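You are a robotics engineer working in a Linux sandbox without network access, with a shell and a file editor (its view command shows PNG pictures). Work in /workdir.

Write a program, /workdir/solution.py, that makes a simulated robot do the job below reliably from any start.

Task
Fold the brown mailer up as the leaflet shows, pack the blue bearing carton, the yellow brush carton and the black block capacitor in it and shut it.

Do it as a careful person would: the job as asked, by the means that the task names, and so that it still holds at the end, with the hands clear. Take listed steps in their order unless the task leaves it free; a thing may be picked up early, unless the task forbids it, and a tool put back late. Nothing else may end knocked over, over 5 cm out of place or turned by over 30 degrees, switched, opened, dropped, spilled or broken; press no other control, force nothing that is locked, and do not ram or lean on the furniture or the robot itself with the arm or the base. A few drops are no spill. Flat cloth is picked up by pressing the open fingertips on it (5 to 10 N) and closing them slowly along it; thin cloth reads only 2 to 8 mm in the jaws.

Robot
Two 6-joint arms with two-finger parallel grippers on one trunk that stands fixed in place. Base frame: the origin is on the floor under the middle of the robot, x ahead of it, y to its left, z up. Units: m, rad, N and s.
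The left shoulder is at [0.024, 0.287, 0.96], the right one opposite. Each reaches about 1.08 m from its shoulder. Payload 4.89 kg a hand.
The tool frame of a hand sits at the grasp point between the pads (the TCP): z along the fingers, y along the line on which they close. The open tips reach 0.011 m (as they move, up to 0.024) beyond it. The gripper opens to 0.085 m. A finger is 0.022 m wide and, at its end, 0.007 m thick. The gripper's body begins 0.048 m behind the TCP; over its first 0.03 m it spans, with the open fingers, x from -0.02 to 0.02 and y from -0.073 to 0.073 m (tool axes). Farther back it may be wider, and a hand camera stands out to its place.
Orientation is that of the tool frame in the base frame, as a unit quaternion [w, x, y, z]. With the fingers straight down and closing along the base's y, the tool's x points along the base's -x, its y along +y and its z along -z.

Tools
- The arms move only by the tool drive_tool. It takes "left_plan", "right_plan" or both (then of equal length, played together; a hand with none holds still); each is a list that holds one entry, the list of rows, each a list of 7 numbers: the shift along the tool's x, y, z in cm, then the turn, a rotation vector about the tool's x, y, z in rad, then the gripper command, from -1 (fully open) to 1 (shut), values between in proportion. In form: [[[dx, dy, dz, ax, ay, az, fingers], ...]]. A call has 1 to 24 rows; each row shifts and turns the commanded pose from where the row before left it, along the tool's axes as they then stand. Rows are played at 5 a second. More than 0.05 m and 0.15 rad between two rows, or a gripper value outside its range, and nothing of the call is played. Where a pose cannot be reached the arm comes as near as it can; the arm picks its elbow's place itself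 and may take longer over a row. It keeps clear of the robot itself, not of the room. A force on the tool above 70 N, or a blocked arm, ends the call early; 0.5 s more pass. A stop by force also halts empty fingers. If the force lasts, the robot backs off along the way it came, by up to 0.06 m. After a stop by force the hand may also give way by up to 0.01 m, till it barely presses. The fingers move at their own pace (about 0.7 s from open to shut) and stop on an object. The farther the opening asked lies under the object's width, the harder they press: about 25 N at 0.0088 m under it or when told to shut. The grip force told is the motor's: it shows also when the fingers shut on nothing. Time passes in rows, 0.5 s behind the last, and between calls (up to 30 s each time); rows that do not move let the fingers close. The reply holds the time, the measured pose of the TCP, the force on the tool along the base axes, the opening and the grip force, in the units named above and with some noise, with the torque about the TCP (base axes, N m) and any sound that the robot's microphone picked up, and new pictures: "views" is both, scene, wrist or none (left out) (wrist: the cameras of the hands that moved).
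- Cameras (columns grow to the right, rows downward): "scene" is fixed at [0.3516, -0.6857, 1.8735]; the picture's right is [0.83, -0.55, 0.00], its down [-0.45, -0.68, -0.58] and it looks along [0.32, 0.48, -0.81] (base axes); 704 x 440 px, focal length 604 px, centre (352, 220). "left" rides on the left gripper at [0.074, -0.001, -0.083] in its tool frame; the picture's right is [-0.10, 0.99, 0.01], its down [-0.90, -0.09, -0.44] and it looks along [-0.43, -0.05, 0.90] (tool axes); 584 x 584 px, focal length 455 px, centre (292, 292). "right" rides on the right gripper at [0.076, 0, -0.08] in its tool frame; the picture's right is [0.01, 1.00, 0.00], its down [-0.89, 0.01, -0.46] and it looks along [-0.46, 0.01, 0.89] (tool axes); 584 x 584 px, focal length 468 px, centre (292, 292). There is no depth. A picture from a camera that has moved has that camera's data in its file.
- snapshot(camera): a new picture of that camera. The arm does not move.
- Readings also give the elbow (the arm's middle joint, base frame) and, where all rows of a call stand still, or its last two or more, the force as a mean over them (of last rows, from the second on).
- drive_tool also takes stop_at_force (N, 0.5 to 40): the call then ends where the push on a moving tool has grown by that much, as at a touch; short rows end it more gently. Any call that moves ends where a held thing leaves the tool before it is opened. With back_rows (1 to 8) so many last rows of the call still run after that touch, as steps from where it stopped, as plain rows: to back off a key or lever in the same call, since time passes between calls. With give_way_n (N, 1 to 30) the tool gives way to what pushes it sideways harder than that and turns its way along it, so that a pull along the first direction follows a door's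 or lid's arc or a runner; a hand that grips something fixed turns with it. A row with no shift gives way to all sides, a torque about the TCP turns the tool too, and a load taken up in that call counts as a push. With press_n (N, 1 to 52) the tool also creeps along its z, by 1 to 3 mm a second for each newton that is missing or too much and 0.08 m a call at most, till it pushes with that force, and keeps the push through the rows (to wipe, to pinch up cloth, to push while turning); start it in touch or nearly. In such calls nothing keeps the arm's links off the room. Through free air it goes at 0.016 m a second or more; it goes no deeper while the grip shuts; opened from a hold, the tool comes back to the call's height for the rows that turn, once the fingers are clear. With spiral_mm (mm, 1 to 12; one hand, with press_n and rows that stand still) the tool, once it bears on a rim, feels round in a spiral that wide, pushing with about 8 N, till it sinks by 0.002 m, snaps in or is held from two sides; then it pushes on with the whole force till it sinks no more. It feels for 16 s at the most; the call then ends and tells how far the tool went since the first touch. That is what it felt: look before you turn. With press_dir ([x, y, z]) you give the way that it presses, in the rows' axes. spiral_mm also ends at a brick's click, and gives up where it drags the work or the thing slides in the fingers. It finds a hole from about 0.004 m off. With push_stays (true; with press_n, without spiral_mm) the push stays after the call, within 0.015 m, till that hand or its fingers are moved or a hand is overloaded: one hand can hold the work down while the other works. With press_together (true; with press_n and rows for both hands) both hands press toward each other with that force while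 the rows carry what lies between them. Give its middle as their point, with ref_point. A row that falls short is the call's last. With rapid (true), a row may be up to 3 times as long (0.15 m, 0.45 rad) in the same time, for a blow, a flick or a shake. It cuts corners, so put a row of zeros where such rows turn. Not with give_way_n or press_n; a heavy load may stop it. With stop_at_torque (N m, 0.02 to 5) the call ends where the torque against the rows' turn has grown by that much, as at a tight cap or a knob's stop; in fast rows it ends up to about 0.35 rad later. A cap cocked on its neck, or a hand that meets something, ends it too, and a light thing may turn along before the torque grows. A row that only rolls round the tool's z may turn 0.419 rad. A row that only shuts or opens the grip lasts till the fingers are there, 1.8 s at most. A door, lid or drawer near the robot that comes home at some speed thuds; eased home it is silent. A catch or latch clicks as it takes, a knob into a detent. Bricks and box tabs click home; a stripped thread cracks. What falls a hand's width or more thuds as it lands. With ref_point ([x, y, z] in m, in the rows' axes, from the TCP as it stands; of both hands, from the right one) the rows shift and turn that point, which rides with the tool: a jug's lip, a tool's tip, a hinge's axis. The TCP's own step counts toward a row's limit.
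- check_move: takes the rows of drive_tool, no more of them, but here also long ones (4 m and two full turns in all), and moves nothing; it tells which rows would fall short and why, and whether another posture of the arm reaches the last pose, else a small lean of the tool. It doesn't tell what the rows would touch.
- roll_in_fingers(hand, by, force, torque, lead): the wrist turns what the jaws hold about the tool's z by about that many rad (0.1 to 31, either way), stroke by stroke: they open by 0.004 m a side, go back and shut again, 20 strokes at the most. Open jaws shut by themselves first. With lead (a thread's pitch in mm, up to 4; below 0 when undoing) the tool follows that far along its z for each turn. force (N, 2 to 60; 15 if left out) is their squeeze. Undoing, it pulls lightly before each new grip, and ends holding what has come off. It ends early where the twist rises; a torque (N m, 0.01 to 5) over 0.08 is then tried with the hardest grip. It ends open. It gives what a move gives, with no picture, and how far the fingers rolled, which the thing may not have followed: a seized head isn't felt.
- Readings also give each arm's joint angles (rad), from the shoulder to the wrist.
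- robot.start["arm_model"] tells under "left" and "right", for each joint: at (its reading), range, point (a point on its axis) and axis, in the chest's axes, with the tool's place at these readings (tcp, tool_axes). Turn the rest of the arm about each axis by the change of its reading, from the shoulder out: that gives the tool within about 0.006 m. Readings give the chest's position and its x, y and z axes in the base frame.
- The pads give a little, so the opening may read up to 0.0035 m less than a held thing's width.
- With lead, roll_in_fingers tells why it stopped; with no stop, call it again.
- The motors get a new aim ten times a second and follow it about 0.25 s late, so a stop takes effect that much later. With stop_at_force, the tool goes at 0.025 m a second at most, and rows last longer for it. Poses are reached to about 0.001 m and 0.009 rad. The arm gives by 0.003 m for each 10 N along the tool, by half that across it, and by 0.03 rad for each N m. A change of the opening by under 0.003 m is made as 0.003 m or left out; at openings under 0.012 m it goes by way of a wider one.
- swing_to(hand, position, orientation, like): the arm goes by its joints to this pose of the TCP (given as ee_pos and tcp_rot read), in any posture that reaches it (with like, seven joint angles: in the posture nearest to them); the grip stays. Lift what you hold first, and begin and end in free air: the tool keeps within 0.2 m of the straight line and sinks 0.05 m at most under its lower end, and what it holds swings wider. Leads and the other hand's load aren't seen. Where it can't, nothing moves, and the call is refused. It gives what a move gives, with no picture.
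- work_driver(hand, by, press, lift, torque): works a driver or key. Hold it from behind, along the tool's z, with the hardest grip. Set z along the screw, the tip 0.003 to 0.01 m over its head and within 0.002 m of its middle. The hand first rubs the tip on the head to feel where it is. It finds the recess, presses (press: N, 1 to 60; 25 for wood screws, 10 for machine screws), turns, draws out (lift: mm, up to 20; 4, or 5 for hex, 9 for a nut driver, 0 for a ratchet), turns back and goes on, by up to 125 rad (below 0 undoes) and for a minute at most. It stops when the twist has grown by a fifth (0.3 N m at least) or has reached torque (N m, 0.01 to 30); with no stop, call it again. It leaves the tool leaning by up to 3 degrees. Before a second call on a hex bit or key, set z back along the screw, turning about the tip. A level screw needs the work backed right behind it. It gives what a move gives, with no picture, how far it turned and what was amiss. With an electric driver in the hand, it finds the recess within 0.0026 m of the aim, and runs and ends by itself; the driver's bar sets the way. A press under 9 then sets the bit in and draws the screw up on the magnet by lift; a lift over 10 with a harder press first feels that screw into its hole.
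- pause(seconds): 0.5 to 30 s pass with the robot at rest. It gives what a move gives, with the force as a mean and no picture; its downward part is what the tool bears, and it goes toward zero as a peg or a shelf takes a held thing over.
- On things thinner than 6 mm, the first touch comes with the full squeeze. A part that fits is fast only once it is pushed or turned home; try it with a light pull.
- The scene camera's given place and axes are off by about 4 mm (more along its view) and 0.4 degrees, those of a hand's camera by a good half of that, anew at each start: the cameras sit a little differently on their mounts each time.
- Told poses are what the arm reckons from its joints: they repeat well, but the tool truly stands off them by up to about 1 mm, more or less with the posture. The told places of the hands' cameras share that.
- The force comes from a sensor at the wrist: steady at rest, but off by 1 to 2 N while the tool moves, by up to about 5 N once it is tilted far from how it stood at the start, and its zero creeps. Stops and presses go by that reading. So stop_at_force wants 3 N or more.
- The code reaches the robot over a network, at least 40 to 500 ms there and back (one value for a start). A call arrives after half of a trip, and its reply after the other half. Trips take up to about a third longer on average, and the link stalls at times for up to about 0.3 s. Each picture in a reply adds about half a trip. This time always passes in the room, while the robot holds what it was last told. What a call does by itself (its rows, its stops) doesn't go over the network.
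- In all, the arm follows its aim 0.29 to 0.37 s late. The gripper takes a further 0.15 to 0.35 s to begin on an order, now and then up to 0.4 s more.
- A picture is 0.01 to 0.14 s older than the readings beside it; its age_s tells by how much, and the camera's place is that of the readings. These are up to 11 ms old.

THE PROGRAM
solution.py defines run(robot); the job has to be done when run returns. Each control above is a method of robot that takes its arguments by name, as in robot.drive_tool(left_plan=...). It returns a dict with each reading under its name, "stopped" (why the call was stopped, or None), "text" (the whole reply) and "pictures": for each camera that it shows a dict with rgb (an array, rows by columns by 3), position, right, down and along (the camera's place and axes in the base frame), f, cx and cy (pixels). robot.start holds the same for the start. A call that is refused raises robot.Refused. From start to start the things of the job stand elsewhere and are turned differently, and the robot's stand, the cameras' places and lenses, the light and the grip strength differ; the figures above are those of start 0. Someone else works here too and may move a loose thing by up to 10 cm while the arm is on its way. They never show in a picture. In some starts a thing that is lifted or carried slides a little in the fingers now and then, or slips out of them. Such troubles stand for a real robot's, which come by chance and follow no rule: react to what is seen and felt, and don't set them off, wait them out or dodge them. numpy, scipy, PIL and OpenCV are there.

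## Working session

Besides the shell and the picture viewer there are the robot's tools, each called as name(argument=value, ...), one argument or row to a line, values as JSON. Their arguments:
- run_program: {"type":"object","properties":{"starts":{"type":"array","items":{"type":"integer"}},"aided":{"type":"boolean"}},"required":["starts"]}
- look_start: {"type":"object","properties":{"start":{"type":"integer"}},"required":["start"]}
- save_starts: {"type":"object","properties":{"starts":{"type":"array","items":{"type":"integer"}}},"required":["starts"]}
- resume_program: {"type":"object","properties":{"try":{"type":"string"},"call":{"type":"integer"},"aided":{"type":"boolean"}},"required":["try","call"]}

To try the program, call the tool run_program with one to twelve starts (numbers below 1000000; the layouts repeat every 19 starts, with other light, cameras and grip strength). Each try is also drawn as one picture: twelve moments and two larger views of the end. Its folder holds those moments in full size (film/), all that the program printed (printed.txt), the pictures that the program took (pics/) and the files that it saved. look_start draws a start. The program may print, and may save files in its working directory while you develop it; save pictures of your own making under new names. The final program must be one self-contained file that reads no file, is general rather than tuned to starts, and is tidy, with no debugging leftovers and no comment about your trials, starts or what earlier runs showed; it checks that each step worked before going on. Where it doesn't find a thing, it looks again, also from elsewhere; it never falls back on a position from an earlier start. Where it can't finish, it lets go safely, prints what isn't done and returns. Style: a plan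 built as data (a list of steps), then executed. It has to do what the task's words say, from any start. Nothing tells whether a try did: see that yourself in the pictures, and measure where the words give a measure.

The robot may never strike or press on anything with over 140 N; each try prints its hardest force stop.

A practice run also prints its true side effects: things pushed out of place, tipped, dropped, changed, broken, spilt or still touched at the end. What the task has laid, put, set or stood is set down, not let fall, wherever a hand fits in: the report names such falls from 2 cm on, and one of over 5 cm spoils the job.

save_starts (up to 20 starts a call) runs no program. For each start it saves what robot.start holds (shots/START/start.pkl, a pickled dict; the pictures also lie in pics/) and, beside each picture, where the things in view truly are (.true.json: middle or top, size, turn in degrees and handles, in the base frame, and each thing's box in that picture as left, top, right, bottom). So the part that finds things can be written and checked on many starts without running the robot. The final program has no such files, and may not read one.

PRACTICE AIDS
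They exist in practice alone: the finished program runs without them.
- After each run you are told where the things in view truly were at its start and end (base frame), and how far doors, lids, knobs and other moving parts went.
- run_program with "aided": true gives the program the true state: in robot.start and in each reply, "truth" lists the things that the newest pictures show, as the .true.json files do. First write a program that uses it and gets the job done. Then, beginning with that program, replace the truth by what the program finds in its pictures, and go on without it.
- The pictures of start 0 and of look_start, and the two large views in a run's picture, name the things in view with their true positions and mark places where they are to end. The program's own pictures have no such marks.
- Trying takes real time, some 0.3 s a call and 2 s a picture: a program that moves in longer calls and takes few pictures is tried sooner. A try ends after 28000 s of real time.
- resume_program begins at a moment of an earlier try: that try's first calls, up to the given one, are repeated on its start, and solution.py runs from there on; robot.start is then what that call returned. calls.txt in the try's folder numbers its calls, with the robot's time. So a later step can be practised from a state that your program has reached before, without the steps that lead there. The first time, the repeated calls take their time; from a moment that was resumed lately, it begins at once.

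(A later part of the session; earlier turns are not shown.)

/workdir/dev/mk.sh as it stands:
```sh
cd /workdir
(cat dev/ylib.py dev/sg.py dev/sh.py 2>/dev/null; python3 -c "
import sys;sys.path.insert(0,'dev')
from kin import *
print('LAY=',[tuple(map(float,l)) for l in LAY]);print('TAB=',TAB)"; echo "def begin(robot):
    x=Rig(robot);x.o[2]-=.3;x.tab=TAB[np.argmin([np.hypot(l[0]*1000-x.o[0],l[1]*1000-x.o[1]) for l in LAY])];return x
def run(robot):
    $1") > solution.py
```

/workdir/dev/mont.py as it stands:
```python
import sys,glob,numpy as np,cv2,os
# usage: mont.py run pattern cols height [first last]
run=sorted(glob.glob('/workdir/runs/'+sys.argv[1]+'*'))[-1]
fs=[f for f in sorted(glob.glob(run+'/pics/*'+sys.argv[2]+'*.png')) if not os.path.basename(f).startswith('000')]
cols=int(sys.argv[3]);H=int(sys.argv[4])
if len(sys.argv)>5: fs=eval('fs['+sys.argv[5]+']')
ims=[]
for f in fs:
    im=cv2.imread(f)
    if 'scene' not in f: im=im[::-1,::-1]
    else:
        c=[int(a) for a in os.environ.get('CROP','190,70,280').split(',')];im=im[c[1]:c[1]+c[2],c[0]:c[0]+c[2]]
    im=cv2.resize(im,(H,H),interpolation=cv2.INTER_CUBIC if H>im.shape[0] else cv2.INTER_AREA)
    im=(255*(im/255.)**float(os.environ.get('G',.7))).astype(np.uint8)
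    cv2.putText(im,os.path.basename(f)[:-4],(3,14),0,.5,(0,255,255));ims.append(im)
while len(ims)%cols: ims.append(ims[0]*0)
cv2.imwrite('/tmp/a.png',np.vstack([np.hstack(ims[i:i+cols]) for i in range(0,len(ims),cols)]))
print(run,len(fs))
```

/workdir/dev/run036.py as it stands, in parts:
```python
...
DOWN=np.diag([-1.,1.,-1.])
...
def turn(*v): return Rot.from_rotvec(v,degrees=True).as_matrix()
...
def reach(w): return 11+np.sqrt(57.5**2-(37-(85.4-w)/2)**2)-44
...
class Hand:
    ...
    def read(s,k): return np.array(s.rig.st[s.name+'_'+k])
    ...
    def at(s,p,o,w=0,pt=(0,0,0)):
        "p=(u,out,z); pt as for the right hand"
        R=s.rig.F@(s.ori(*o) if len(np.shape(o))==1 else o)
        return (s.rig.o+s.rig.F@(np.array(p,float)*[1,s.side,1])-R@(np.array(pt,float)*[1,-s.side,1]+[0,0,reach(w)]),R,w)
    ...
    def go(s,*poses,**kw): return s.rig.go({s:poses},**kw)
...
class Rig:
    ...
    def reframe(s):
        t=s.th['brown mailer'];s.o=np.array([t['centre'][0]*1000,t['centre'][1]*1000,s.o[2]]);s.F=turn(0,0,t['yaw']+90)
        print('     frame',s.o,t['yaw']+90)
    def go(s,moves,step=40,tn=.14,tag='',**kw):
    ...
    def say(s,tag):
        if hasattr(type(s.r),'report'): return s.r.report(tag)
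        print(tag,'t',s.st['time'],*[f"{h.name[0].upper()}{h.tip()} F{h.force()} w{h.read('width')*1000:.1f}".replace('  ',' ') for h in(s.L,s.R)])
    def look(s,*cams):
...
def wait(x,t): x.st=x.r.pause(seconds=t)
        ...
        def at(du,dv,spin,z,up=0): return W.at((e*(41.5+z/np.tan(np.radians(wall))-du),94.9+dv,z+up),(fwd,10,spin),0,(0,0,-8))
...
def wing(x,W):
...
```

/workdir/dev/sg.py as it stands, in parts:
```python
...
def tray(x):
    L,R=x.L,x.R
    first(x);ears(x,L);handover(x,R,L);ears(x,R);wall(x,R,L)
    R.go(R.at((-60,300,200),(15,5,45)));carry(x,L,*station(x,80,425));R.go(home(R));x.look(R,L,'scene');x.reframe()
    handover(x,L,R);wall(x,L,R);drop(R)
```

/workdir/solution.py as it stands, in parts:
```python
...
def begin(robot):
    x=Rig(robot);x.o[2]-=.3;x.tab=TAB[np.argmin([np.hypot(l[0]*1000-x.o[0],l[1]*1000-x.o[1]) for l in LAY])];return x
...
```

run_program(
  starts=[0],
  aided=true,
)

```text
start 0: the program ran to its end; ended at 369 s after 154 calls; force stops 0; side effects: none; picture: runs/041_start0/film.png
truly, at the start (base frame, m): brown mailer middle [0.726, 0.012, 0.729], turned -86.0 degrees; blue bearing carton middle [0.72, -0.328, 0.745], turned 178.0 degrees; brown mailer inside top [0.73, 0.012, 0.731], turned -86.0 degrees; yellow brush carton middle [0.824, -0.337, 0.745], turned -48.0 degrees; black block capacitor middle [0.916, -0.324, 0.746], turned -79.0 degrees; brown mailer left front ear middle [0.643, 0.119, 0.729], turned to -0.0 degrees (shut 90.0, open 0.0); brown mailer left outer wall middle [0.717, 0.146, 0.729], turned to -0.0 degrees (shut 90.0, open 0.0); brown mailer left wall top middle [0.714, 0.184, 0.729], turned to -0.0 degrees (shut 90.0, open 0.0); brown mailer front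 wall middle [0.649, 0.007, 0.729], turned to -0.0 degrees (shut 90.0, open 0.0); brown mailer left inner wall middle [0.711, 0.222, 0.729], turned to -0.0 degrees (shut 90.0, open 0.0); brown mailer left back ear middle [0.793, 0.13, 0.729], turned to 0.0 degrees (shut 90.0, open 0.0); brown mailer back wall middle [0.803, 0.017, 0.729], turned to -0.0 degrees (shut 90.0, open 0.0); brown mailer right front ear middle [0.658, -0.106, 0.729], turned to -0.0 degrees (shut 90.0, open 0.0); brown mailer left lid wing middle [0.868, 0.134, 0.729], turned to 0.0 degrees (shut 90.0, open 0.0); order board middle [0.816, -0.325, 0.733], turned -95.0 degrees; brown mailer right inner wall middle [0.74, -0.198, 0.729], turned to -0.0 degrees (shut 90.0, open 0.0)
truly, at the end (base frame, m): brown mailer middle [0.672, -0.084, 0.729], turned -88.0 degrees; blue bearing carton middle [0.72, -0.328, 0.745], turned 178.0 degrees; brown mailer inside top [0.676, -0.084, 0.731], turned -88.0 degrees; yellow brush carton middle [0.824, -0.337, 0.745], turned -48.0 degrees; black block capacitor middle [0.916, -0.324, 0.746], turned -79.0 degrees; brown mailer right wall top middle [0.675, -0.179, 0.8], turned to 93.9 degrees (shut 90.0, open 0.0); brown mailer left wall top middle [0.668, 0.012, 0.8], turned to 93.4 degrees (shut 90.0, open 0.0); brown mailer left front ear middle [0.644, 0.011, 0.763], turned to 89.3 degrees (shut 90.0, open 0.0); brown mailer right front ear middle [0.651, -0.18, 0.763], turned to 89.3 degrees (shut 90.0, open 0.0); brown mailer right outer wall middle [0.675, -0.182, 0.765], turned to 89.6 degrees (shut 90.0, open 0.0); brown mailer left outer wall middle [0.668, 0.015, 0.765], turned to 89.6 degrees (shut 90.0, open 0.0); brown mailer right lid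 wing middle [0.768, -0.192, 0.825], turned to 0.0 degrees (shut 90.0, open 0.0); brown mailer left lid wing middle [0.76, 0.031, 0.825], turned to 0.1 degrees (shut 90.0, open 0.0); brown mailer left inner wall middle [0.668, 0.008, 0.765], turned to 86.0 degrees (shut 90.0, open 0.0); brown mailer right inner wall middle [0.675, -0.175, 0.765], turned to 85.5 degrees (shut 90.0, open 0.0); brown mailer right back ear middle [0.716, -0.177, 0.768], turned to 89.1 degrees (shut 90.0, open 0.0)
truly, parts that move: brown mailer left front ear turns from 90 (shut) to 0 (open) degrees: -0 at the start, -0 to 132.2 on the way, 89.3 at the end; brown mailer left outer wall turns from 90 (shut) to 0 (open) degrees: -0 at the start, -0.3 to 90.3 on the way, 89.6 at the end; brown mailer left wall top turns from 90 (shut) to 0 (open) degrees: -0 at the start, -0 to 99.7 on the way, 93.4 at the end; brown mailer front wall turns from 90 (shut) to 0 (open) degrees: -0 at the start, -0 to 115.8 on the way, 89.7 at the end; brown mailer left inner wall turns from 90 (shut) to 0 (open) degrees: -0 at the start, -0 to 109.2 on the way, 86 at the end; brown mailer left back ear turns from 90 (shut) to 0 (open) degrees: 0 at the start, 0 to 127.6 on the way, 71.9 at the end; brown mailer back wall turns from 90 (shut) to 0 (open) degrees: -0 at the start, -0 to 119.9 on the way, 61.9 at the end; brown mailer right front ear turns from 90 (shut) to 0 (open) degrees: -0 at the start, -0 to 134.8 on the way, 89.3 at the end
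 L[-41.9 66.1 46.9] F[-0.3 0.7 5.3] w2.9 R[ -30. -175.3 149.6] F[-1.1 0. -1.1] w0.0
     box [0.  0.  1.3] 2.0 0 FW=90 BW=62
     frame [663.   16.  727.7] 2.0
     wall 89.6 93.9 109.7 89.3 89.3
carried t 265.3 L[-42.4 67.  47. ] F[-0.7 2.5 5.1] w2.9 R[ -64.8 -200.9 200.7] F[-1.3 0.1 -0.6] w0.0
     box [-0.9  0.   1.3] 2.0 0 FW=90 BW=62
     frame [670.  -83.  727.7] 2.0
grip t 276.5 L[-41.3 66.2 46.8] F[0.5 1.5 4.5] w3.2 R[-41.8 -66.  45.9] F[-1.5 -0.8 -1.1] w2.9
drop t 284.3 L[-30.1 174.6 150. ] F[-0.4 0.6 1. ] w0.0 R[-41.5 -65.9 45.9] F[-1.  0. -0.4] w2.9
     box [ 1.  -0.   1.3] 2.0 0 FW=90 BW=62
     frame [671.  -83.  727.7] 2.0
ready t 289.6 L[-73.4 221.7 36.8] F[-0.1 0.8 3.3] w0.0 R[-42.3 -66.  45.9] F[-0.4 -0.7 -0.8] w2.9
tilt t 292.9 L[-73.3 221.6 36.7] F[-0.2 1.1 3.3] w0.0 R[-15.8 -66.  77.7] F[-0.2 0.6 -1.4] w2.9
under t 296.1 L[-25.3 221.9 12.3] F[0.1 0.5 2.6] w0.0 R[-15.7 -65.9 77.8] F[-0.6 0.8 -1.7] w2.9
level t 299.5 L[-25.6 221.7 12.3] F[-1.2 0.5 1.7] w0.0 R[-41.4 -65.9 46.2] F[0.7 0.7 1.8] w3.2
lifted t 304.3 L[-25.4 99.9 124.7] F[-0.1 1.9 3.3] w0.0 R[-41.8 -66.4 46.1] F[-0.4 -0.9 1.8] w2.9
     box [ 1.  -1.   1.3] 2.0 0 FW=89 BW=62
back t 312.8 L[-25.6 216.6 35.5] F[0. 0.9 2.6] w0.0 R[-41.7 -66.2 46.1] F[-0.5 0.4 1.8] w3.2
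     box [ 1.  -1.   1.3] 2.0 0 FW=90 BW=62
     rest 37.1
turn t 318.3 L[ 0.4 277.3 70.1] F[-0.7 -0.4 1. ] w61.9 R[-42. -66.2 46.1] F[-0.7 0.8 1.4] w2.9
up t 322.1 L[ -0.1 137.8 120.3] F[-0.2 1.  1.2] w61.9 R[-41.8 -66.3 46.1] F[-0.1 0.1 1.4] w2.9
over t 325.1 L[ 0.3 77.5 68.6] F[0.3 1. 1.8] w61.9 R[-41.9 -66.5 46.1] F[-0.3 -0.4 1.4] w2.9
down t 328.9 L[ 0.2 78.4 30.7] F[-0.2 0.  2.3] w54.4 R[-41.9 -66.3 46.1] F[-0.2 0.2 1.6] w2.9
     box [ 1.  -1.   1.3] 2.0 0 FW=90 BW=62
close t 333.7 L[ 0.1 84.6 12.1] F[-0.6 1.6 3.6] w31.3 R[-42. -66.3 46.1] F[-1.2 -0.2 1. ] w2.9
pinch t 342.0 L[ 0.1 93.7 12.7] F[-1. -2.1 -0.3] w13.0 R[-41.7 -65.9 46.2] F[-0.  1.9 1.7] w2.9
tight t 344.1 L[ 0.4 95.1 12.5] F[-1.2 0.  0. ] w9.4 R[-41.7 -66.1 46.2] F[-0.2 1.  1. ] w2.9
     box [ 1.  -0.   2.3] 2.0 0 FW=90 BW=62
   ! ['heard: click']
seat t 355.8 L[ 0.3 91.4 73.8] F[-3.1 1. 14.7] w0.0 R[-41.8 -66.3 46.1] F[0.6 0.1 0.6] w2.9
home t 359.8 L[-29.6 174.8 150.1] F[-0.4 0.4 1. ] w0.0 R[-41.9 -66.2 46.1] F[-0.3 0.6 1.1] w2.9
     box [ 1.  -1.   1.3] 2.0 0 FW=90 BW=62
     frame [672.  -84.  727.7] 2.0
     wall 90.0 93.4 109.2 71.9 89.3
drop t 369.1 L[-30.6 175.7 150. ] F[-0.4 0.3 1.3] w0.0 R[ -29.3 -174.4 150.3] F[-1.5 -0. -1. ] w0.0
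```

```bash
cd /workdir && grep -E "ears|wall|!|rest|over" runs/041_start0/printed.txt; python3 dev/mont.py 041 "" 5 300 -10:; ls runs/041_start0
```

```text
over t 51.4 L[224.7 47.1  6.1] F[ 4.8 2.1 12.5] w0.0 R[107.7 -65.3 108.7] F[-1.2 0.8 3.1] w2.9
rest t 66.8 L[224.3 47.  6.1] F[ 4.  2. 12.7] w0.0 R[ -7. -65.3 117.4] F[-1.  0.3 -0.5] w2.9
     ears 72.0 75.6
     ears 73.7 77.0
     rest 37.0
over t 222.6 L[-41.6 65.6 47. ] F[-0.2 0.3 5. ] w2.9 R[ -0.9 -76.9 67.6] F[-0.7 -1.2 0.4] w61.9
   ! ['stopped in row 10 (right hand): the held thing left the tool; the commanded pose is now the measured one']
   ! ['heard: click']
     wall 89.6 93.9 109.7 89.3 89.3
     rest 37.1
over t 325.1 L[ 0.3 77.5 68.6] F[0.3 1. 1.8] w61.9 R[-41.9 -66.5 46.1] F[-0.3 -0.4 1.4] w2.9
   ! ['heard: click']
     wall 90.0 93.4 109.2 71.9 89.3
/workdir/runs/041_start0 10
calls.txt
film
film.png
pics
printed.txt
solution.py
```

View /tmp/a.png

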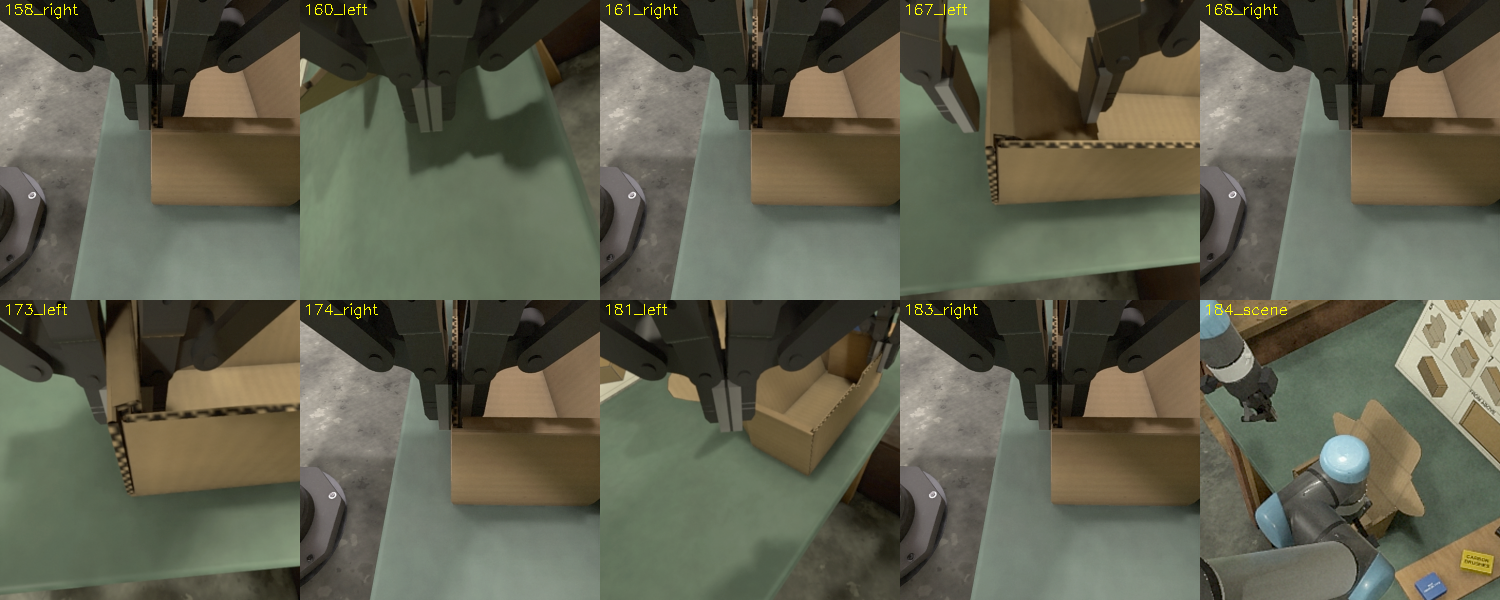

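```bash
cd /workdir && ls runs/041_start0/film; cat > dev/crop.py <<'E'
import sys,cv2,numpy as np
# crop.py H file x y size [file x y size ...]
H=int(sys.argv[1]);a=sys.argv[2:];o=[]
for i in range(0,len(a),4):
    x,y,s=map(int,a[i+1:i+4]);im=cv2.imread(a[i])[y:y+s,x:x+s];o.append((255*(cv2.resize(im,(H*im.shape[1]//im.shape[0],H),interpolation=cv2.INTER_CUBIC)/255)**.7).astype(np.uint8))
cv2.imwrite('/tmp/a.png',np.hstack(o))
E
python3 -c "
import cv2,glob
for f in sorted(glob.glob('/workdir/runs/041_start0/film/*'))[-3:]: print(f,cv2.imread(f).shape)"
```

```text
00_0s.png
01_19s.png
02_39s.png
03_69s.png
04_97s.png
05_118s.png
06_140s.png
07_169s.png
08_210s.png
09_269s.png
10_322s.png
11_369s.png
/workdir/runs/041_start0/film/09_269s.png (400, 640, 3)
/workdir/runs/041_start0/film/10_322s.png (400, 640, 3)
/workdir/runs/041_start0/film/11_369s.png (400, 640, 3)
```

View /workdir/runs/041_start0/film.png

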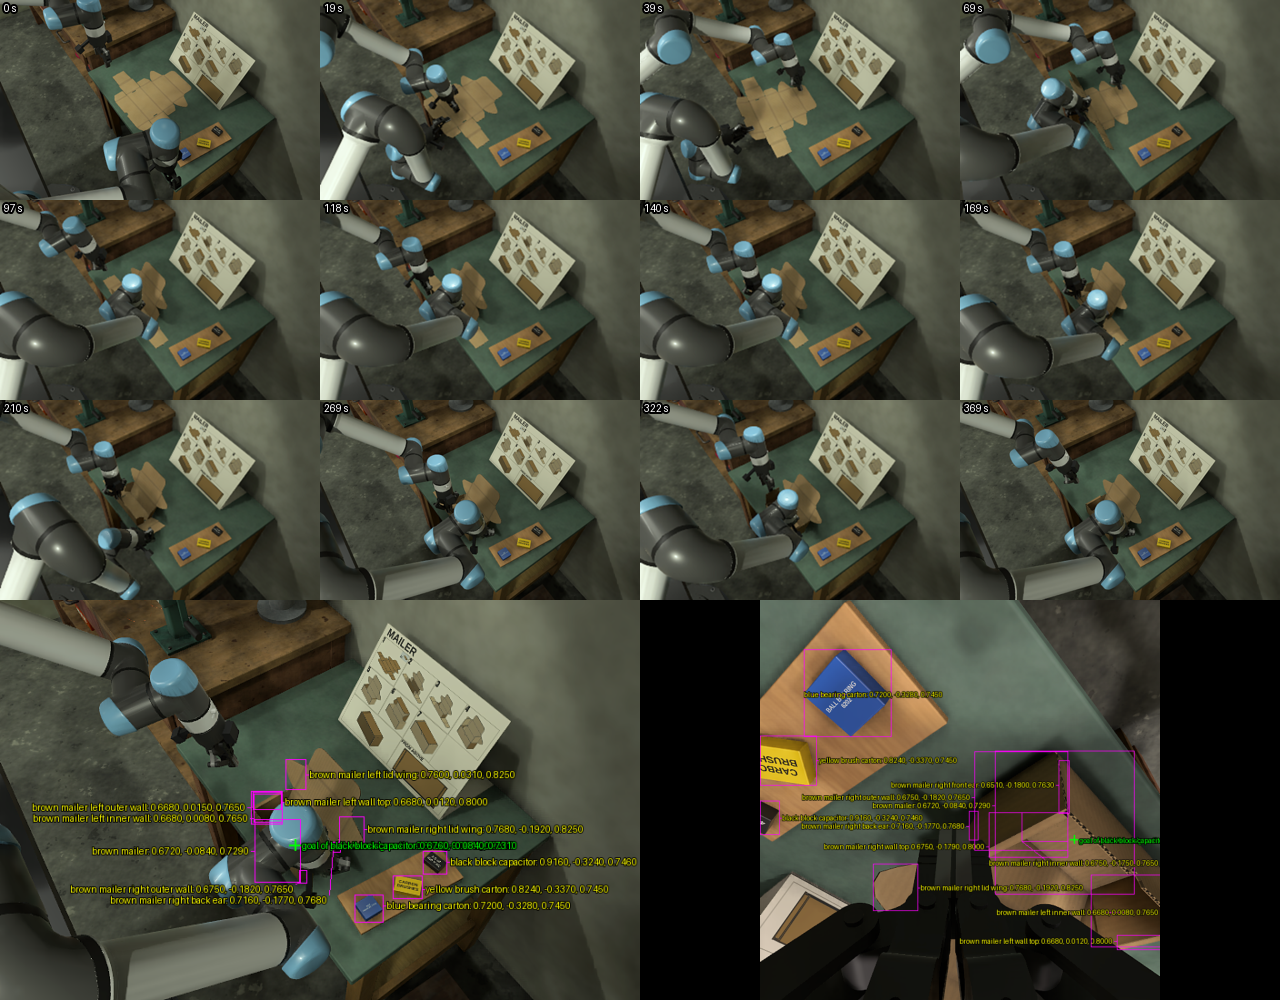

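```bash
cd /workdir && cat > dev/sh.py <<'E'
def pack(x):
    R=x.R
    x.L.go(x.L.at((-60,260,200),(15,0,30)))
    for name,side in(('yellow brush carton',1),('black block capacitor',-1),('blue bearing carton',0)):
        t=x.th[name];c=np.array(t['centre'])*1000
        R.go((np.array([c[0]-10,c[1],x.o[2]+150]),turn(0,-10,0)@DOWN,70));x.look(R,'scene')
        t=x.th[name];c=np.array(t['centre'])*1000;sz=np.array(t['size'])*1000;print(name,sz,t['yaw'],t['tilt'])
        yaw=t['yaw']+(90 if sz[0]<sz[1] else 0);wd=sz[:2].min()
        yaw=(yaw+45)%90-45 if abs(sz[0]-sz[1])<3 else (yaw+70)%180-70
        Rg=turn(0,0,yaw)@DOWN;z0=c[2]-sz[2]/2
        def P(z,w): return (np.array([c[0],c[1],z0+z+reach(wd)]),Rg,w)
        R.go(P(60,wd+20),P(25,wd+20));R.go(P(6.5,wd+20),step=5);R.go(P(6.5,wd-4),step=4);wait(x,.5);x.say('picked')
        R.go(P(30,wd-4),step=8)
        w=wd-4
        def Q(z,tilt,v,w=w):
            s=side or 1
            return R.at((2,-s*v,2.8+z),(0,s*tilt,0),w,(0,s*-wd/2,6.5+reach(wd)-reach(w)))
        v=36 if side else -wd/2;tl=22*abs(side)
        R.go(P(100,w),Q(100,0,-wd/2),step=25,tag='over');x.look(R)
        R.go(Q(50,tl*.6,v-4*abs(side)),Q(15,tl,v),step=12,tag='low');x.look(R)
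        R.go(Q(0,tl,v),step=4,tag='down');R.go(Q(0,tl,v,wd+7));wait(x,.5);x.look(R)
        R.go(Q(18,tl,v-2*abs(side),wd+7),Q(55,tl*.6,v-8*abs(side),wd+7),Q(110,0,-wd/2,wd+7),step=10,tag='out');x.look(R)
        t=x.th[name];print('   at',x.F.T@(np.array(t['centre'])*1000-x.o),t['yaw'],t['tilt']);x.reframe()
E
sh dev/mk.sh "x=Rig(robot,(672,-84,727.7,2));x.L.go(x.L.at((70,190,120),(0,20,110),85));x.look(x.L,x.R,'scene');print(x.ang);pack(x)"; tail -3 runs/041_start0/calls.txt
```

```text
152 364.2 s drive_tool
153 366.6 s drive_tool
154 369.1 s drive_tool
```

resume_program(
  try="041_start0",
  call=154,
  aided=true,
)

```text
start 0: the program ran to its end; ended at 484 s after 57 calls; force stops 1, the hardest at 75 N; side effects: mailer front is still touched; picture: runs/042_start0/film.png
truly, at the start (base frame, m): brown mailer middle [0.726, 0.012, 0.729], turned -86.0 degrees; blue bearing carton middle [0.72, -0.328, 0.745], turned 178.0 degrees; brown mailer inside top [0.73, 0.012, 0.731], turned -86.0 degrees; yellow brush carton middle [0.824, -0.337, 0.745], turned -48.0 degrees; black block capacitor middle [0.916, -0.324, 0.746], turned -79.0 degrees; brown mailer left front ear middle [0.643, 0.119, 0.729], turned to -0.0 degrees (shut 90.0, open 0.0); brown mailer left outer wall middle [0.717, 0.146, 0.729], turned to -0.0 degrees (shut 90.0, open 0.0); brown mailer left wall top middle [0.714, 0.184, 0.729], turned to -0.0 degrees (shut 90.0, open 0.0); brown mailer front wall middle [0.649, 0.007, 0.729], turned to -0.0 degrees (shut 90.0, open 0.0); brown mailer left inner wall middle [0.711, 0.222, 0.729], turned to -0.0 degrees (shut 90.0, open 0.0); brown mailer left back ear middle [0.793, 0.13, 0.729], turned to 0.0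 degrees (shut 90.0, open 0.0); brown mailer back wall middle [0.803, 0.017, 0.729], turned to -0.0 degrees (shut 90.0, open 0.0); brown mailer right front ear middle [0.658, -0.106, 0.729], turned to -0.0 degrees (shut 90.0, open 0.0); brown mailer left lid wing middle [0.868, 0.134, 0.729], turned to 0.0 degrees (shut 90.0, open 0.0); order board middle [0.816, -0.325, 0.733], turned -95.0 degrees; brown mailer right inner wall middle [0.74, -0.198, 0.729], turned to -0.0 degrees (shut 90.0, open 0.0)
truly, at the end (base frame, m): brown mailer middle [0.6, 0.078, 0.767], turned -146.0 degrees; blue bearing carton middle [0.719, -0.329, 0.745], turned 177.0 degrees; brown mailer inside top [0.602, 0.076, 0.764], turned -146.0 degrees; yellow brush carton middle [0.634, 0.029, 0.739], turned -2.0 degrees; black block capacitor middle [0.601, -0.022, 0.739], turned 135.0 degrees; brown mailer front wall middle [0.609, 0.065, 0.819], turned to 91.1 degrees (shut 90.0, open 0.0); brown mailer right front ear middle [0.533, 0.008, 0.802], turned to 89.3 degrees (shut 90.0, open 0.0); brown mailer left inner wall middle [0.695, 0.102, 0.782], turned to 86.0 degrees (shut 90.0, open 0.0); brown mailer right inner wall middle [0.543, 0.0, 0.782], turned to 85.6 degrees (shut 90.0, open 0.0); brown mailer left outer wall middle [0.701, 0.106, 0.782], turned to 89.6 degrees (shut 90.0, open 0.0); brown mailer right outer wall middle [0.537, -0.004, 0.782], turned to 89.6 degrees (shut 90.0, open 0.0); brown mailer back wall middle [0.63, 0.035, 0.729], turned to 66.2 degrees (shut 90.0, open 0.0); brown mailer left wall top middle [0.716, 0.077, 0.796], turned to 93.4 degrees (shut 90.0, open 0.0); brown mailer right wall top middle [0.557, -0.028, 0.796], turned to 93.8 degrees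 (shut 90.0, open 0.0); brown mailer left back ear middle [0.708, 0.089, 0.747], turned to 89.2 degrees (shut 90.0, open 0.0); brown mailer right back ear middle [0.549, -0.016, 0.747], turned to 89.2 degrees (shut 90.0, open 0.0)
truly, parts that move: brown mailer left front ear turns from 90 (shut) to 0 (open) degrees: -0 at the start, -0 to 132.2 on the way, 89.3 at the end; brown mailer left outer wall turns from 90 (shut) to 0 (open) degrees: -0 at the start, -0.3 to 90.3 on the way, 89.6 at the end; brown mailer left wall top turns from 90 (shut) to 0 (open) degrees: -0 at the start, -0 to 99.7 on the way, 93.4 at the end; brown mailer front wall turns from 90 (shut) to 0 (open) degrees: -0 at the start, -0 to 115.8 on the way, 91.1 at the end; brown mailer left inner wall turns from 90 (shut) to 0 (open) degrees: -0 at the start, -0 to 109.2 on the way, 86 at the end; brown mailer left back ear turns from 90 (shut) to 0 (open) degrees: 0 at the start, 0 to 127.6 on the way, 89.2 at the end; brown mailer back wall turns from 90 (shut) to 0 (open) degrees: -0 at the start, -0 to 119.9 on the way, 66.2 at the end; brown mailer right front ear turns from 90 (shut) to 0 (open) degrees: -0 at the start, -0 to 134.8 on the way, 89.3 at the end
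rton [59. 38. 15.] -48.0 0
picked t 392.0 L[-60. 260.5 200.2] F[-0.8 0.3 1.2] w0.0 R[ 142.6 -259.  16. ] F[-0.3 -0.1 0.4] w37.4
over t 398.1 L[-60.1 260.6 200.1] F[-0.8 0.4 1. ] w0.0 R[ 2.2 -0.4 108.3] F[-0.1 -0.1 -0.4] w37.4
     box [-35.6  70.3  38.3] -43.0 61 FW=90 BW=62
low t 401.9 L[-60.5 260.3 200.6] F[-0.6 0.7 1. ] w0.0 R[ 6. 49.1 46.3] F[-0.2 -9.2 29.3] w38.2
     box [-38.6  98.4  38.3] -46.0 63 FW=91 BW=64
   ! ['stopped in row 4 (right hand): the held thing left the tool; the commanded pose is now the measured one']
down t 407.5 L[-59.8 259. 200.1] F[-0.6 0.9 1.4] w0.0 R[ 2.8 49.8 20.1] F[ 0.2 -0.5 -1.4] w34.6
     box [-38.3 105.4  39.3] -45.0 66 FW=91 BW=66
out t 415.6 L[-59.7 258.9 200.1] F[-0.6 0.7 1.5] w0.0 R[ 2.9 -1.8 125.4] F[-0.9 0.1 -0.6] w45.4
     box [-38.3 105.4  39.3] -45.0 66 FW=91 BW=66
   at [ 3.2 61.9 11.3] 10.0 0
     frame [630.   20.  727.7] -45.0
     box [ 0.   0.  39.3] -45.0 66 FW=91 BW=66
black block capacitor [45. 31. 16.] -79.0 0
picked t 431.3 L[-127.1  89.1 200.1] F[-1.3 0.5 1.2] w0.0 R[447.7 -42.1 21.3] F[-0.4 -0.1 0. ] w30.2
over t 438.8 L[-127.2  89.1 200.2] F[-1.6 0.2 1.3] w0.0 R[ 4.8 -1.8 113.5] F[ 0.6 0.1 -1.1] w30.2
     box [-57.3  16.3  39.3] -60.0 66 FW=91 BW=66
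low t 442.6 L[-127.  89.1 200.1] F[-1.  0.4 1.1] w0.0 R[ 4.3 -49.3 33.8] F[-0.  1.  0.8] w30.2
     box [-61.5  16.3  39.3] -56.0 66 FW=91 BW=66
down t 445.6 L[-127.2  89.  200.2] F[-0.8 0.3 1.3] w0.0 R[ 4.8 -49.2 19.6] F[ 0.9 -0.8 6.3] w30.2
     box [-63.6  19.8  39.3] -56.0 66 FW=91 BW=66
out t 453.9 L[-127.1  89.1 200.1] F[-1.1 0.3 1.2] w0.0 R[ 4.2 -2.2 124. ] F[ 0.1 -0.8 -0.9] w37.4
     box [-63.6  19.8  39.3] -56.0 66 FW=91 BW=66
   at [  9.2 -50.2  11.3] 135.0 0
     frame [599.   79.  727.7] -56.0
     box [ 0.   0.  39.3] -56.0 66 FW=91 BW=66
blue bearing carton [44. 44. 16.] 178.0 0
picked t 467.9 L[-75.6 56. 200.2] F[-0.9 0.  1.6] w0.0 R[ 407.7 -128.3  18.9] F[0.5 0.2 0.3] w43.9
   ! ['stopped in row 6 (right hand): the held thing left the tool; the commanded pose is now the measured one']
over t 478.7 L[-76.4 56.5 200.7] F[-3.  2.2 2.9] w0.0 R[ 3.  0.3 108.2] F[ 2.8 -1.8 -1.7] w40.0
     box [ 0.   0.  39.3] -56.0 66 FW=91 BW=66
   ! ['stopped in row 8 (right hand): the force on the tool passed its limit at 75 N (the readings are from after the stop); the commanded pose is now the measured one']
STOP t 482.2 L[-76.4 56.2 200.2] F[-1. -0.1 2.2] w0.0 R[ 0.1 1.6 85.2] F[-0.2 -1.3 1.4] w53.3
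     box [ 1.4  0.3 39.3] -56.0 66 FW=91 BW=66
```

```bash
cd /workdir && head -8 runs/042_start0/printed.txt; python3 dev/mont.py 042 "" 5 300 :10
```

```text
     box [0.  0.  1.3] 2.0 0 
{'LFE': 89.3, 'LBE': 89.1, 'RFE': 89.3, 'RBE': 89.1, 'LO': 89.6, 'LT': 93.4, 'LI': 86.0, 'RO': 89.6, 'RT': 93.9, 'RI': 85.5, 'LW': 0.1, 'RW': 0.0}
     box [0.  0.  1.3] 2.0 0 
yellow brush carton [59. 38. 15.] -48.0 0
picked t 392.0 L[-60. 260.5 200.2] F[-0.8 0.3 1.2] w0.0 R[ 142.6 -259.  16. ] F[-0.3 -0.1 0.4] w37.4
over t 398.1 L[-60.1 260.6 200.1] F[-0.8 0.4 1. ] w0.0 R[ 2.2 -0.4 108.3] F[-0.1 -0.1 -0.4] w37.4
     box [-35.6  70.3  38.3] -43.0 61 FW=90 BW=62
low t 401.9 L[-60.5 260.3 200.6] F[-0.6 0.7 1. ] w0.0 R[ 6. 49.1 46.3] F[-0.2 -9.2 29.3] w38.2
/workdir/runs/042_start0 10
```

View /tmp/a.png

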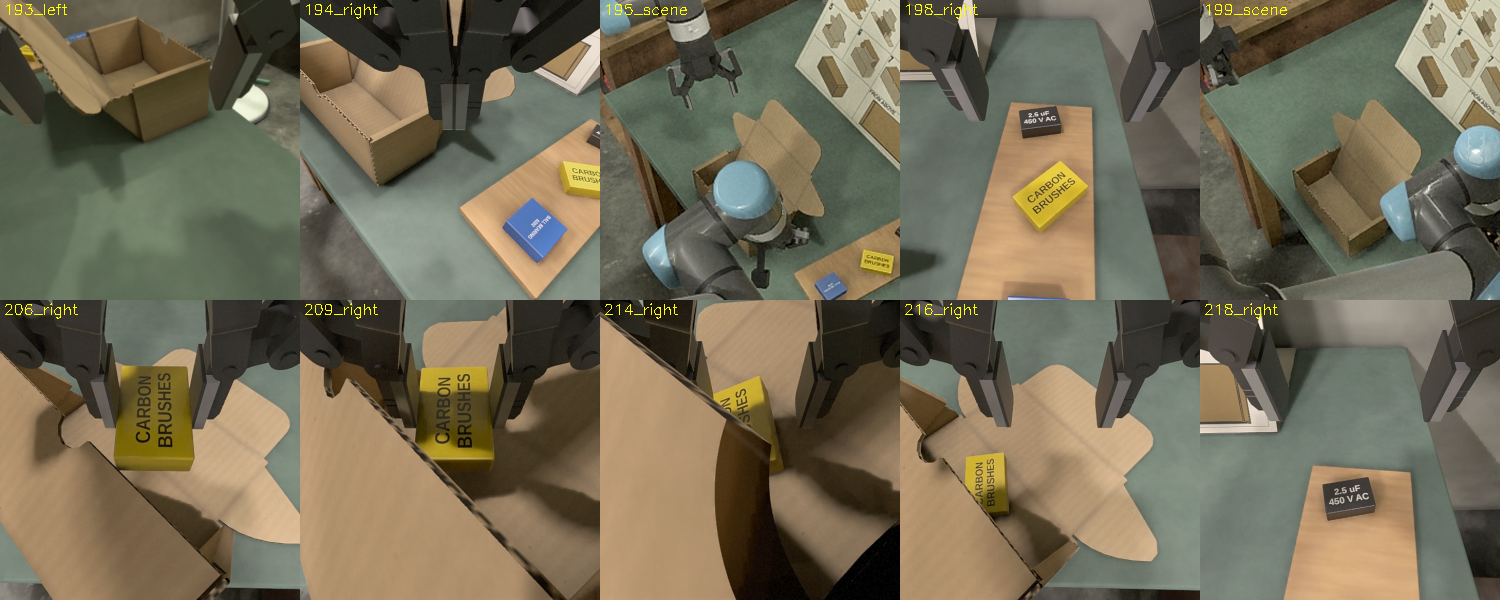

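```bash
cd /workdir
python3 - <<'E'
s=open('/workdir/dev/sh.py').read()
s=s.replace("R.go(P(100,w),Q(100,0,-wd/2),step=25,tag='over')","R.go(P(45,w),R.at((-15,190,60),(0,0,0),w),R.at((-15,175,95),(0,0,0),w),R.at((-15,0,95),(0,0,0),w),Q(85,0,-wd/2),step=20,tag='over')")
s=s.replace("Q(110,0,-wd/2,wd+7),step=10,tag='out');x.look(R)","R.at((-10,0,105),(0,0,0),wd+7),step=10,tag='out');x.look(R)")
s=s.replace(";x.reframe()",";x.reframe();R.go(R.at((-20,0,120),(0,0,0),70),R.at((-20,240,130),(0,0,0),70))")
open('/workdir/dev/sh.py','w').write(s)
E
sh dev/mk.sh "x=Rig(robot,(672,-84,727.7,2));x.look(x.L,x.R,'scene');pack(x)"
```

```text
(no output)
```

resume_program(
  try="041_start0",
  call=154,
  aided=true,
)

```text
start 0: the program ran to its end; ended at 493 s after 62 calls; force stops 0; side effects: none; picture: runs/043_start0/film.png
truly, at the start (base frame, m): brown mailer middle [0.726, 0.012, 0.729], turned -86.0 degrees; blue bearing carton middle [0.72, -0.328, 0.745], turned 178.0 degrees; brown mailer inside top [0.73, 0.012, 0.731], turned -86.0 degrees; yellow brush carton middle [0.824, -0.337, 0.745], turned -48.0 degrees; black block capacitor middle [0.916, -0.324, 0.746], turned -79.0 degrees; brown mailer left front ear middle [0.643, 0.119, 0.729], turned to -0.0 degrees (shut 90.0, open 0.0); brown mailer left outer wall middle [0.717, 0.146, 0.729], turned to -0.0 degrees (shut 90.0, open 0.0); brown mailer left wall top middle [0.714, 0.184, 0.729], turned to -0.0 degrees (shut 90.0, open 0.0); brown mailer front wall middle [0.649, 0.007, 0.729], turned to -0.0 degrees (shut 90.0, open 0.0); brown mailer left inner wall middle [0.711, 0.222, 0.729], turned to -0.0 degrees (shut 90.0, open 0.0); brown mailer left back ear middle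 [0.793, 0.13, 0.729], turned to 0.0 degrees (shut 90.0, open 0.0); brown mailer back wall middle [0.803, 0.017, 0.729], turned to -0.0 degrees (shut 90.0, open 0.0); brown mailer right front ear middle [0.658, -0.106, 0.729], turned to -0.0 degrees (shut 90.0, open 0.0); brown mailer left lid wing middle [0.868, 0.134, 0.729], turned to 0.0 degrees (shut 90.0, open 0.0); order board middle [0.816, -0.325, 0.733], turned -95.0 degrees; brown mailer right inner wall middle [0.74, -0.198, 0.729], turned to -0.0 degrees (shut 90.0, open 0.0)
truly, at the end (base frame, m): brown mailer middle [0.672, -0.084, 0.729], turned -88.0 degrees; blue bearing carton middle [0.675, -0.086, 0.739], turned -178.0 degrees; brown mailer inside top [0.676, -0.083, 0.731], turned -88.0 degrees; yellow brush carton middle [0.672, -0.029, 0.739], turned 2.0 degrees; brown mailer right wall top middle [0.675, -0.179, 0.8], turned to 93.9 degrees (shut 90.0, open 0.0); brown mailer right lid wing middle [0.768, -0.192, 0.825], turned to 0.0 degrees (shut 90.0, open 0.0); brown mailer right outer wall middle [0.675, -0.182, 0.765], turned to 89.6 degrees (shut 90.0, open 0.0); brown mailer right inner wall middle [0.675, -0.175, 0.765], turned to 85.5 degrees (shut 90.0, open 0.0); brown mailer right back ear middle [0.717, -0.177, 0.768], turned to 89.1 degrees (shut 90.0, open 0.0); order board middle [0.816, -0.325, 0.733], turned -95.0 degrees; brown mailer left wall top middle [0.668, 0.012, 0.8], turned to 93.4 degrees (shut 90.0, open 0.0); brown mailer left lid wing middle [0.761, 0.031, 0.825], turned to 0.1 degrees (shut 90.0, open 0.0); brown mailer left front ear middle [0.645, 0.011, 0.763], turned to 89.3 degrees (shut 90.0, open 0.0); brown mailer left outer wall middle [0.668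, 0.015, 0.765], turned to 89.6 degrees (shut 90.0, open 0.0); brown mailer left inner wall middle [0.669, 0.008, 0.765], turned to 86.0 degrees (shut 90.0, open 0.0); brown mailer front wall middle [0.63, -0.085, 0.765], turned to 89.7 degrees (shut 90.0, open 0.0)
truly, parts that move: brown mailer left front ear turns from 90 (shut) to 0 (open) degrees: -0 at the start, -0 to 89.3 on the way, 89.3 at the end; brown mailer left outer wall turns from 90 (shut) to 0 (open) degrees: -0 at the start, -0 to 89.6 on the way, 89.6 at the end; brown mailer left wall top turns from 90 (shut) to 0 (open) degrees: -0 at the start, -0 to 93.4 on the way, 93.4 at the end; brown mailer front wall turns from 90 (shut) to 0 (open) degrees: -0 at the start, -0 to 89.7 on the way, 89.7 at the end; brown mailer left inner wall turns from 90 (shut) to 0 (open) degrees: -0 at the start, -0 to 86 on the way, 86 at the end; brown mailer left back ear turns from 90 (shut) to 0 (open) degrees: 0 at the start, 0 to 89.1 on the way, 89.1 at the end; brown mailer back wall turns from 90 (shut) to 0 (open) degrees: -0 at the start, -0 to 61.9 on the way, 61.9 at the end; brown mailer right front ear turns from 90 (shut) to 0 (open) degrees: -0 at the start, -0 to 89.3 on the way, 89.3 at the end
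     box [0.  0.  1.3] 2.0 0 
     box [0.  0.  1.3] 2.0 0 
yellow brush carton [59. 38. 15.] -48.0 0
picked t 387.3 L[-60.1 260.3 199.8] F[-0.5 0.5 0.9] w0.0 R[ 142.5 -259.  16.1] F[-0.6 0.2 0.6] w37.4
over t 395.2 L[-60.1 260.4 199.8] F[-0.6 0.4 0.9] w0.0 R[ 1.9 -1.3 92.8] F[-0.2 0.4 -0.9] w37.4
     box [0.  0.  1.3] 2.0 0 FW=90 BW=62
low t 398.9 L[-60.1 260.2 199.8] F[-0.1 0.8 1.1] w0.0 R[ 2.6 50. 29.2] F[-0.6 0. -1.5] w37.4
     box [0.  0.  1.3] 2.0 0 FW=90 BW=62
down t 401.7 L[-60.2 260.4 199.8] F[-0.4 0.3 0.6] w0.0 R[ 2.4 50.2 15.8] F[-2. -0.2 2.8] w37.4
     box [0.  0.  1.3] 2.0 0 FW=90 BW=62
out t 410.2 L[-60.2 260.3 199.8] F[-0.2 0.5 0.8] w0.0 R[ -9.7 -1. 103.8] F[-0.7 0.2 -0.7] w45.4
     box [0.  0.  1.3] 2.0 0 FW=90 BW=62
   at [ 1.8 52.  11.3] 2.0 0
     frame [672.  -84.  727.7] 2.0
     box [0.  0.  1.3] 2.0 0 
black block capacitor [45. 31. 16.] -79.0 0
picked t 429.0 L[-60.1 260.3 199.8] F[-0.8 0.7 1.4] w0.0 R[ 235.1 -249.6  16.1] F[-0.2 -0.3 0.6] w30.2
over t 439.0 L[-60.1 260.5 199.7] F[-1.  1.  1.2] w0.0 R[ 2.4 -1.6 92.8] F[-1.1 0.1 -0.4] w30.2
     box [0.  0.  1.3] 2.0 0 FW=90 BW=62
low t 442.8 L[-60.1 260.4 199.7] F[-0.4 0.8 1.2] w0.0 R[ 2.1 -49.6 28.9] F[-0.4 0.9 1.6] w30.2
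     box [0.  0.  1.3] 2.0 0 FW=90 BW=62
down t 445.6 L[-60.2 260.3 199.8] F[-0.7 0.8 1.4] w0.0 R[ 2.5 -49.6 15. ] F[-0.3 -0.2 6.7] w30.2
     box [0.  0.  1.3] 2.0 0 FW=90 BW=62
out t 453.7 L[-60.1 260.4 199.8] F[-0.8 0.9 1. ] w0.0 R[ -9.9 -1.2 103.3] F[ 0.1 -0.6 -0.9] w37.4
     box [0.  0.  1.3] 2.0 0 FW=90 BW=62
   at [  6.2 -51.2  11.3] -179.0 0
     frame [672.  -84.  727.7] 2.0
     box [0.  0.  1.3] 2.0 0 
blue bearing carton [44. 44. 16.] 178.0 0
picked t 469.0 L[-60.1 260.3 199.8] F[-0.2 0.6 0.9] w0.0 R[ 39. -247.3  15. ] F[ 0.3 -0.1 0.4] w43.9
over t 475.5 L[-60.2 260.4 199.7] F[-0.3 0.8 1.2] w0.0 R[ 2.2 -1.6 92.8] F[-0.3 0.4 -1.2] w43.9
     box [0.  0.  1.3] 2.0 0 FW=90 BW=62
low t 478.7 L[-60.1 260.3 199.7] F[-0.3 1.2 1.5] w0.0 R[ 2.1 -2.4 22.2] F[-0.4 -0.3 -1.1] w43.9
     box [0.  0.  1.3] 2.0 0 FW=90 BW=62
down t 481.7 L[-60.2 260.3 199.8] F[-0.2 1.2 1.7] w0.0 R[ 2.2 -1.9 8.7] F[-1.1 -0.5 4.3] w43.9
     box [0.  0.  1.3] 2.0 0 FW=90 BW=62
out t 489.3 L[-60.1 260.3 199.8] F[-0.1 0.6 1.9] w0.0 R[-10.1 -1.8 102.6] F[ 0.1 0.1 -0.9] w51.1
     box [0.  0.  1.3] 2.0 0 FW=90 BW=62
   at [ 2.9 -2.1 11.3] -178.0 0
     frame [672.  -84.  727.7] 2.0
```

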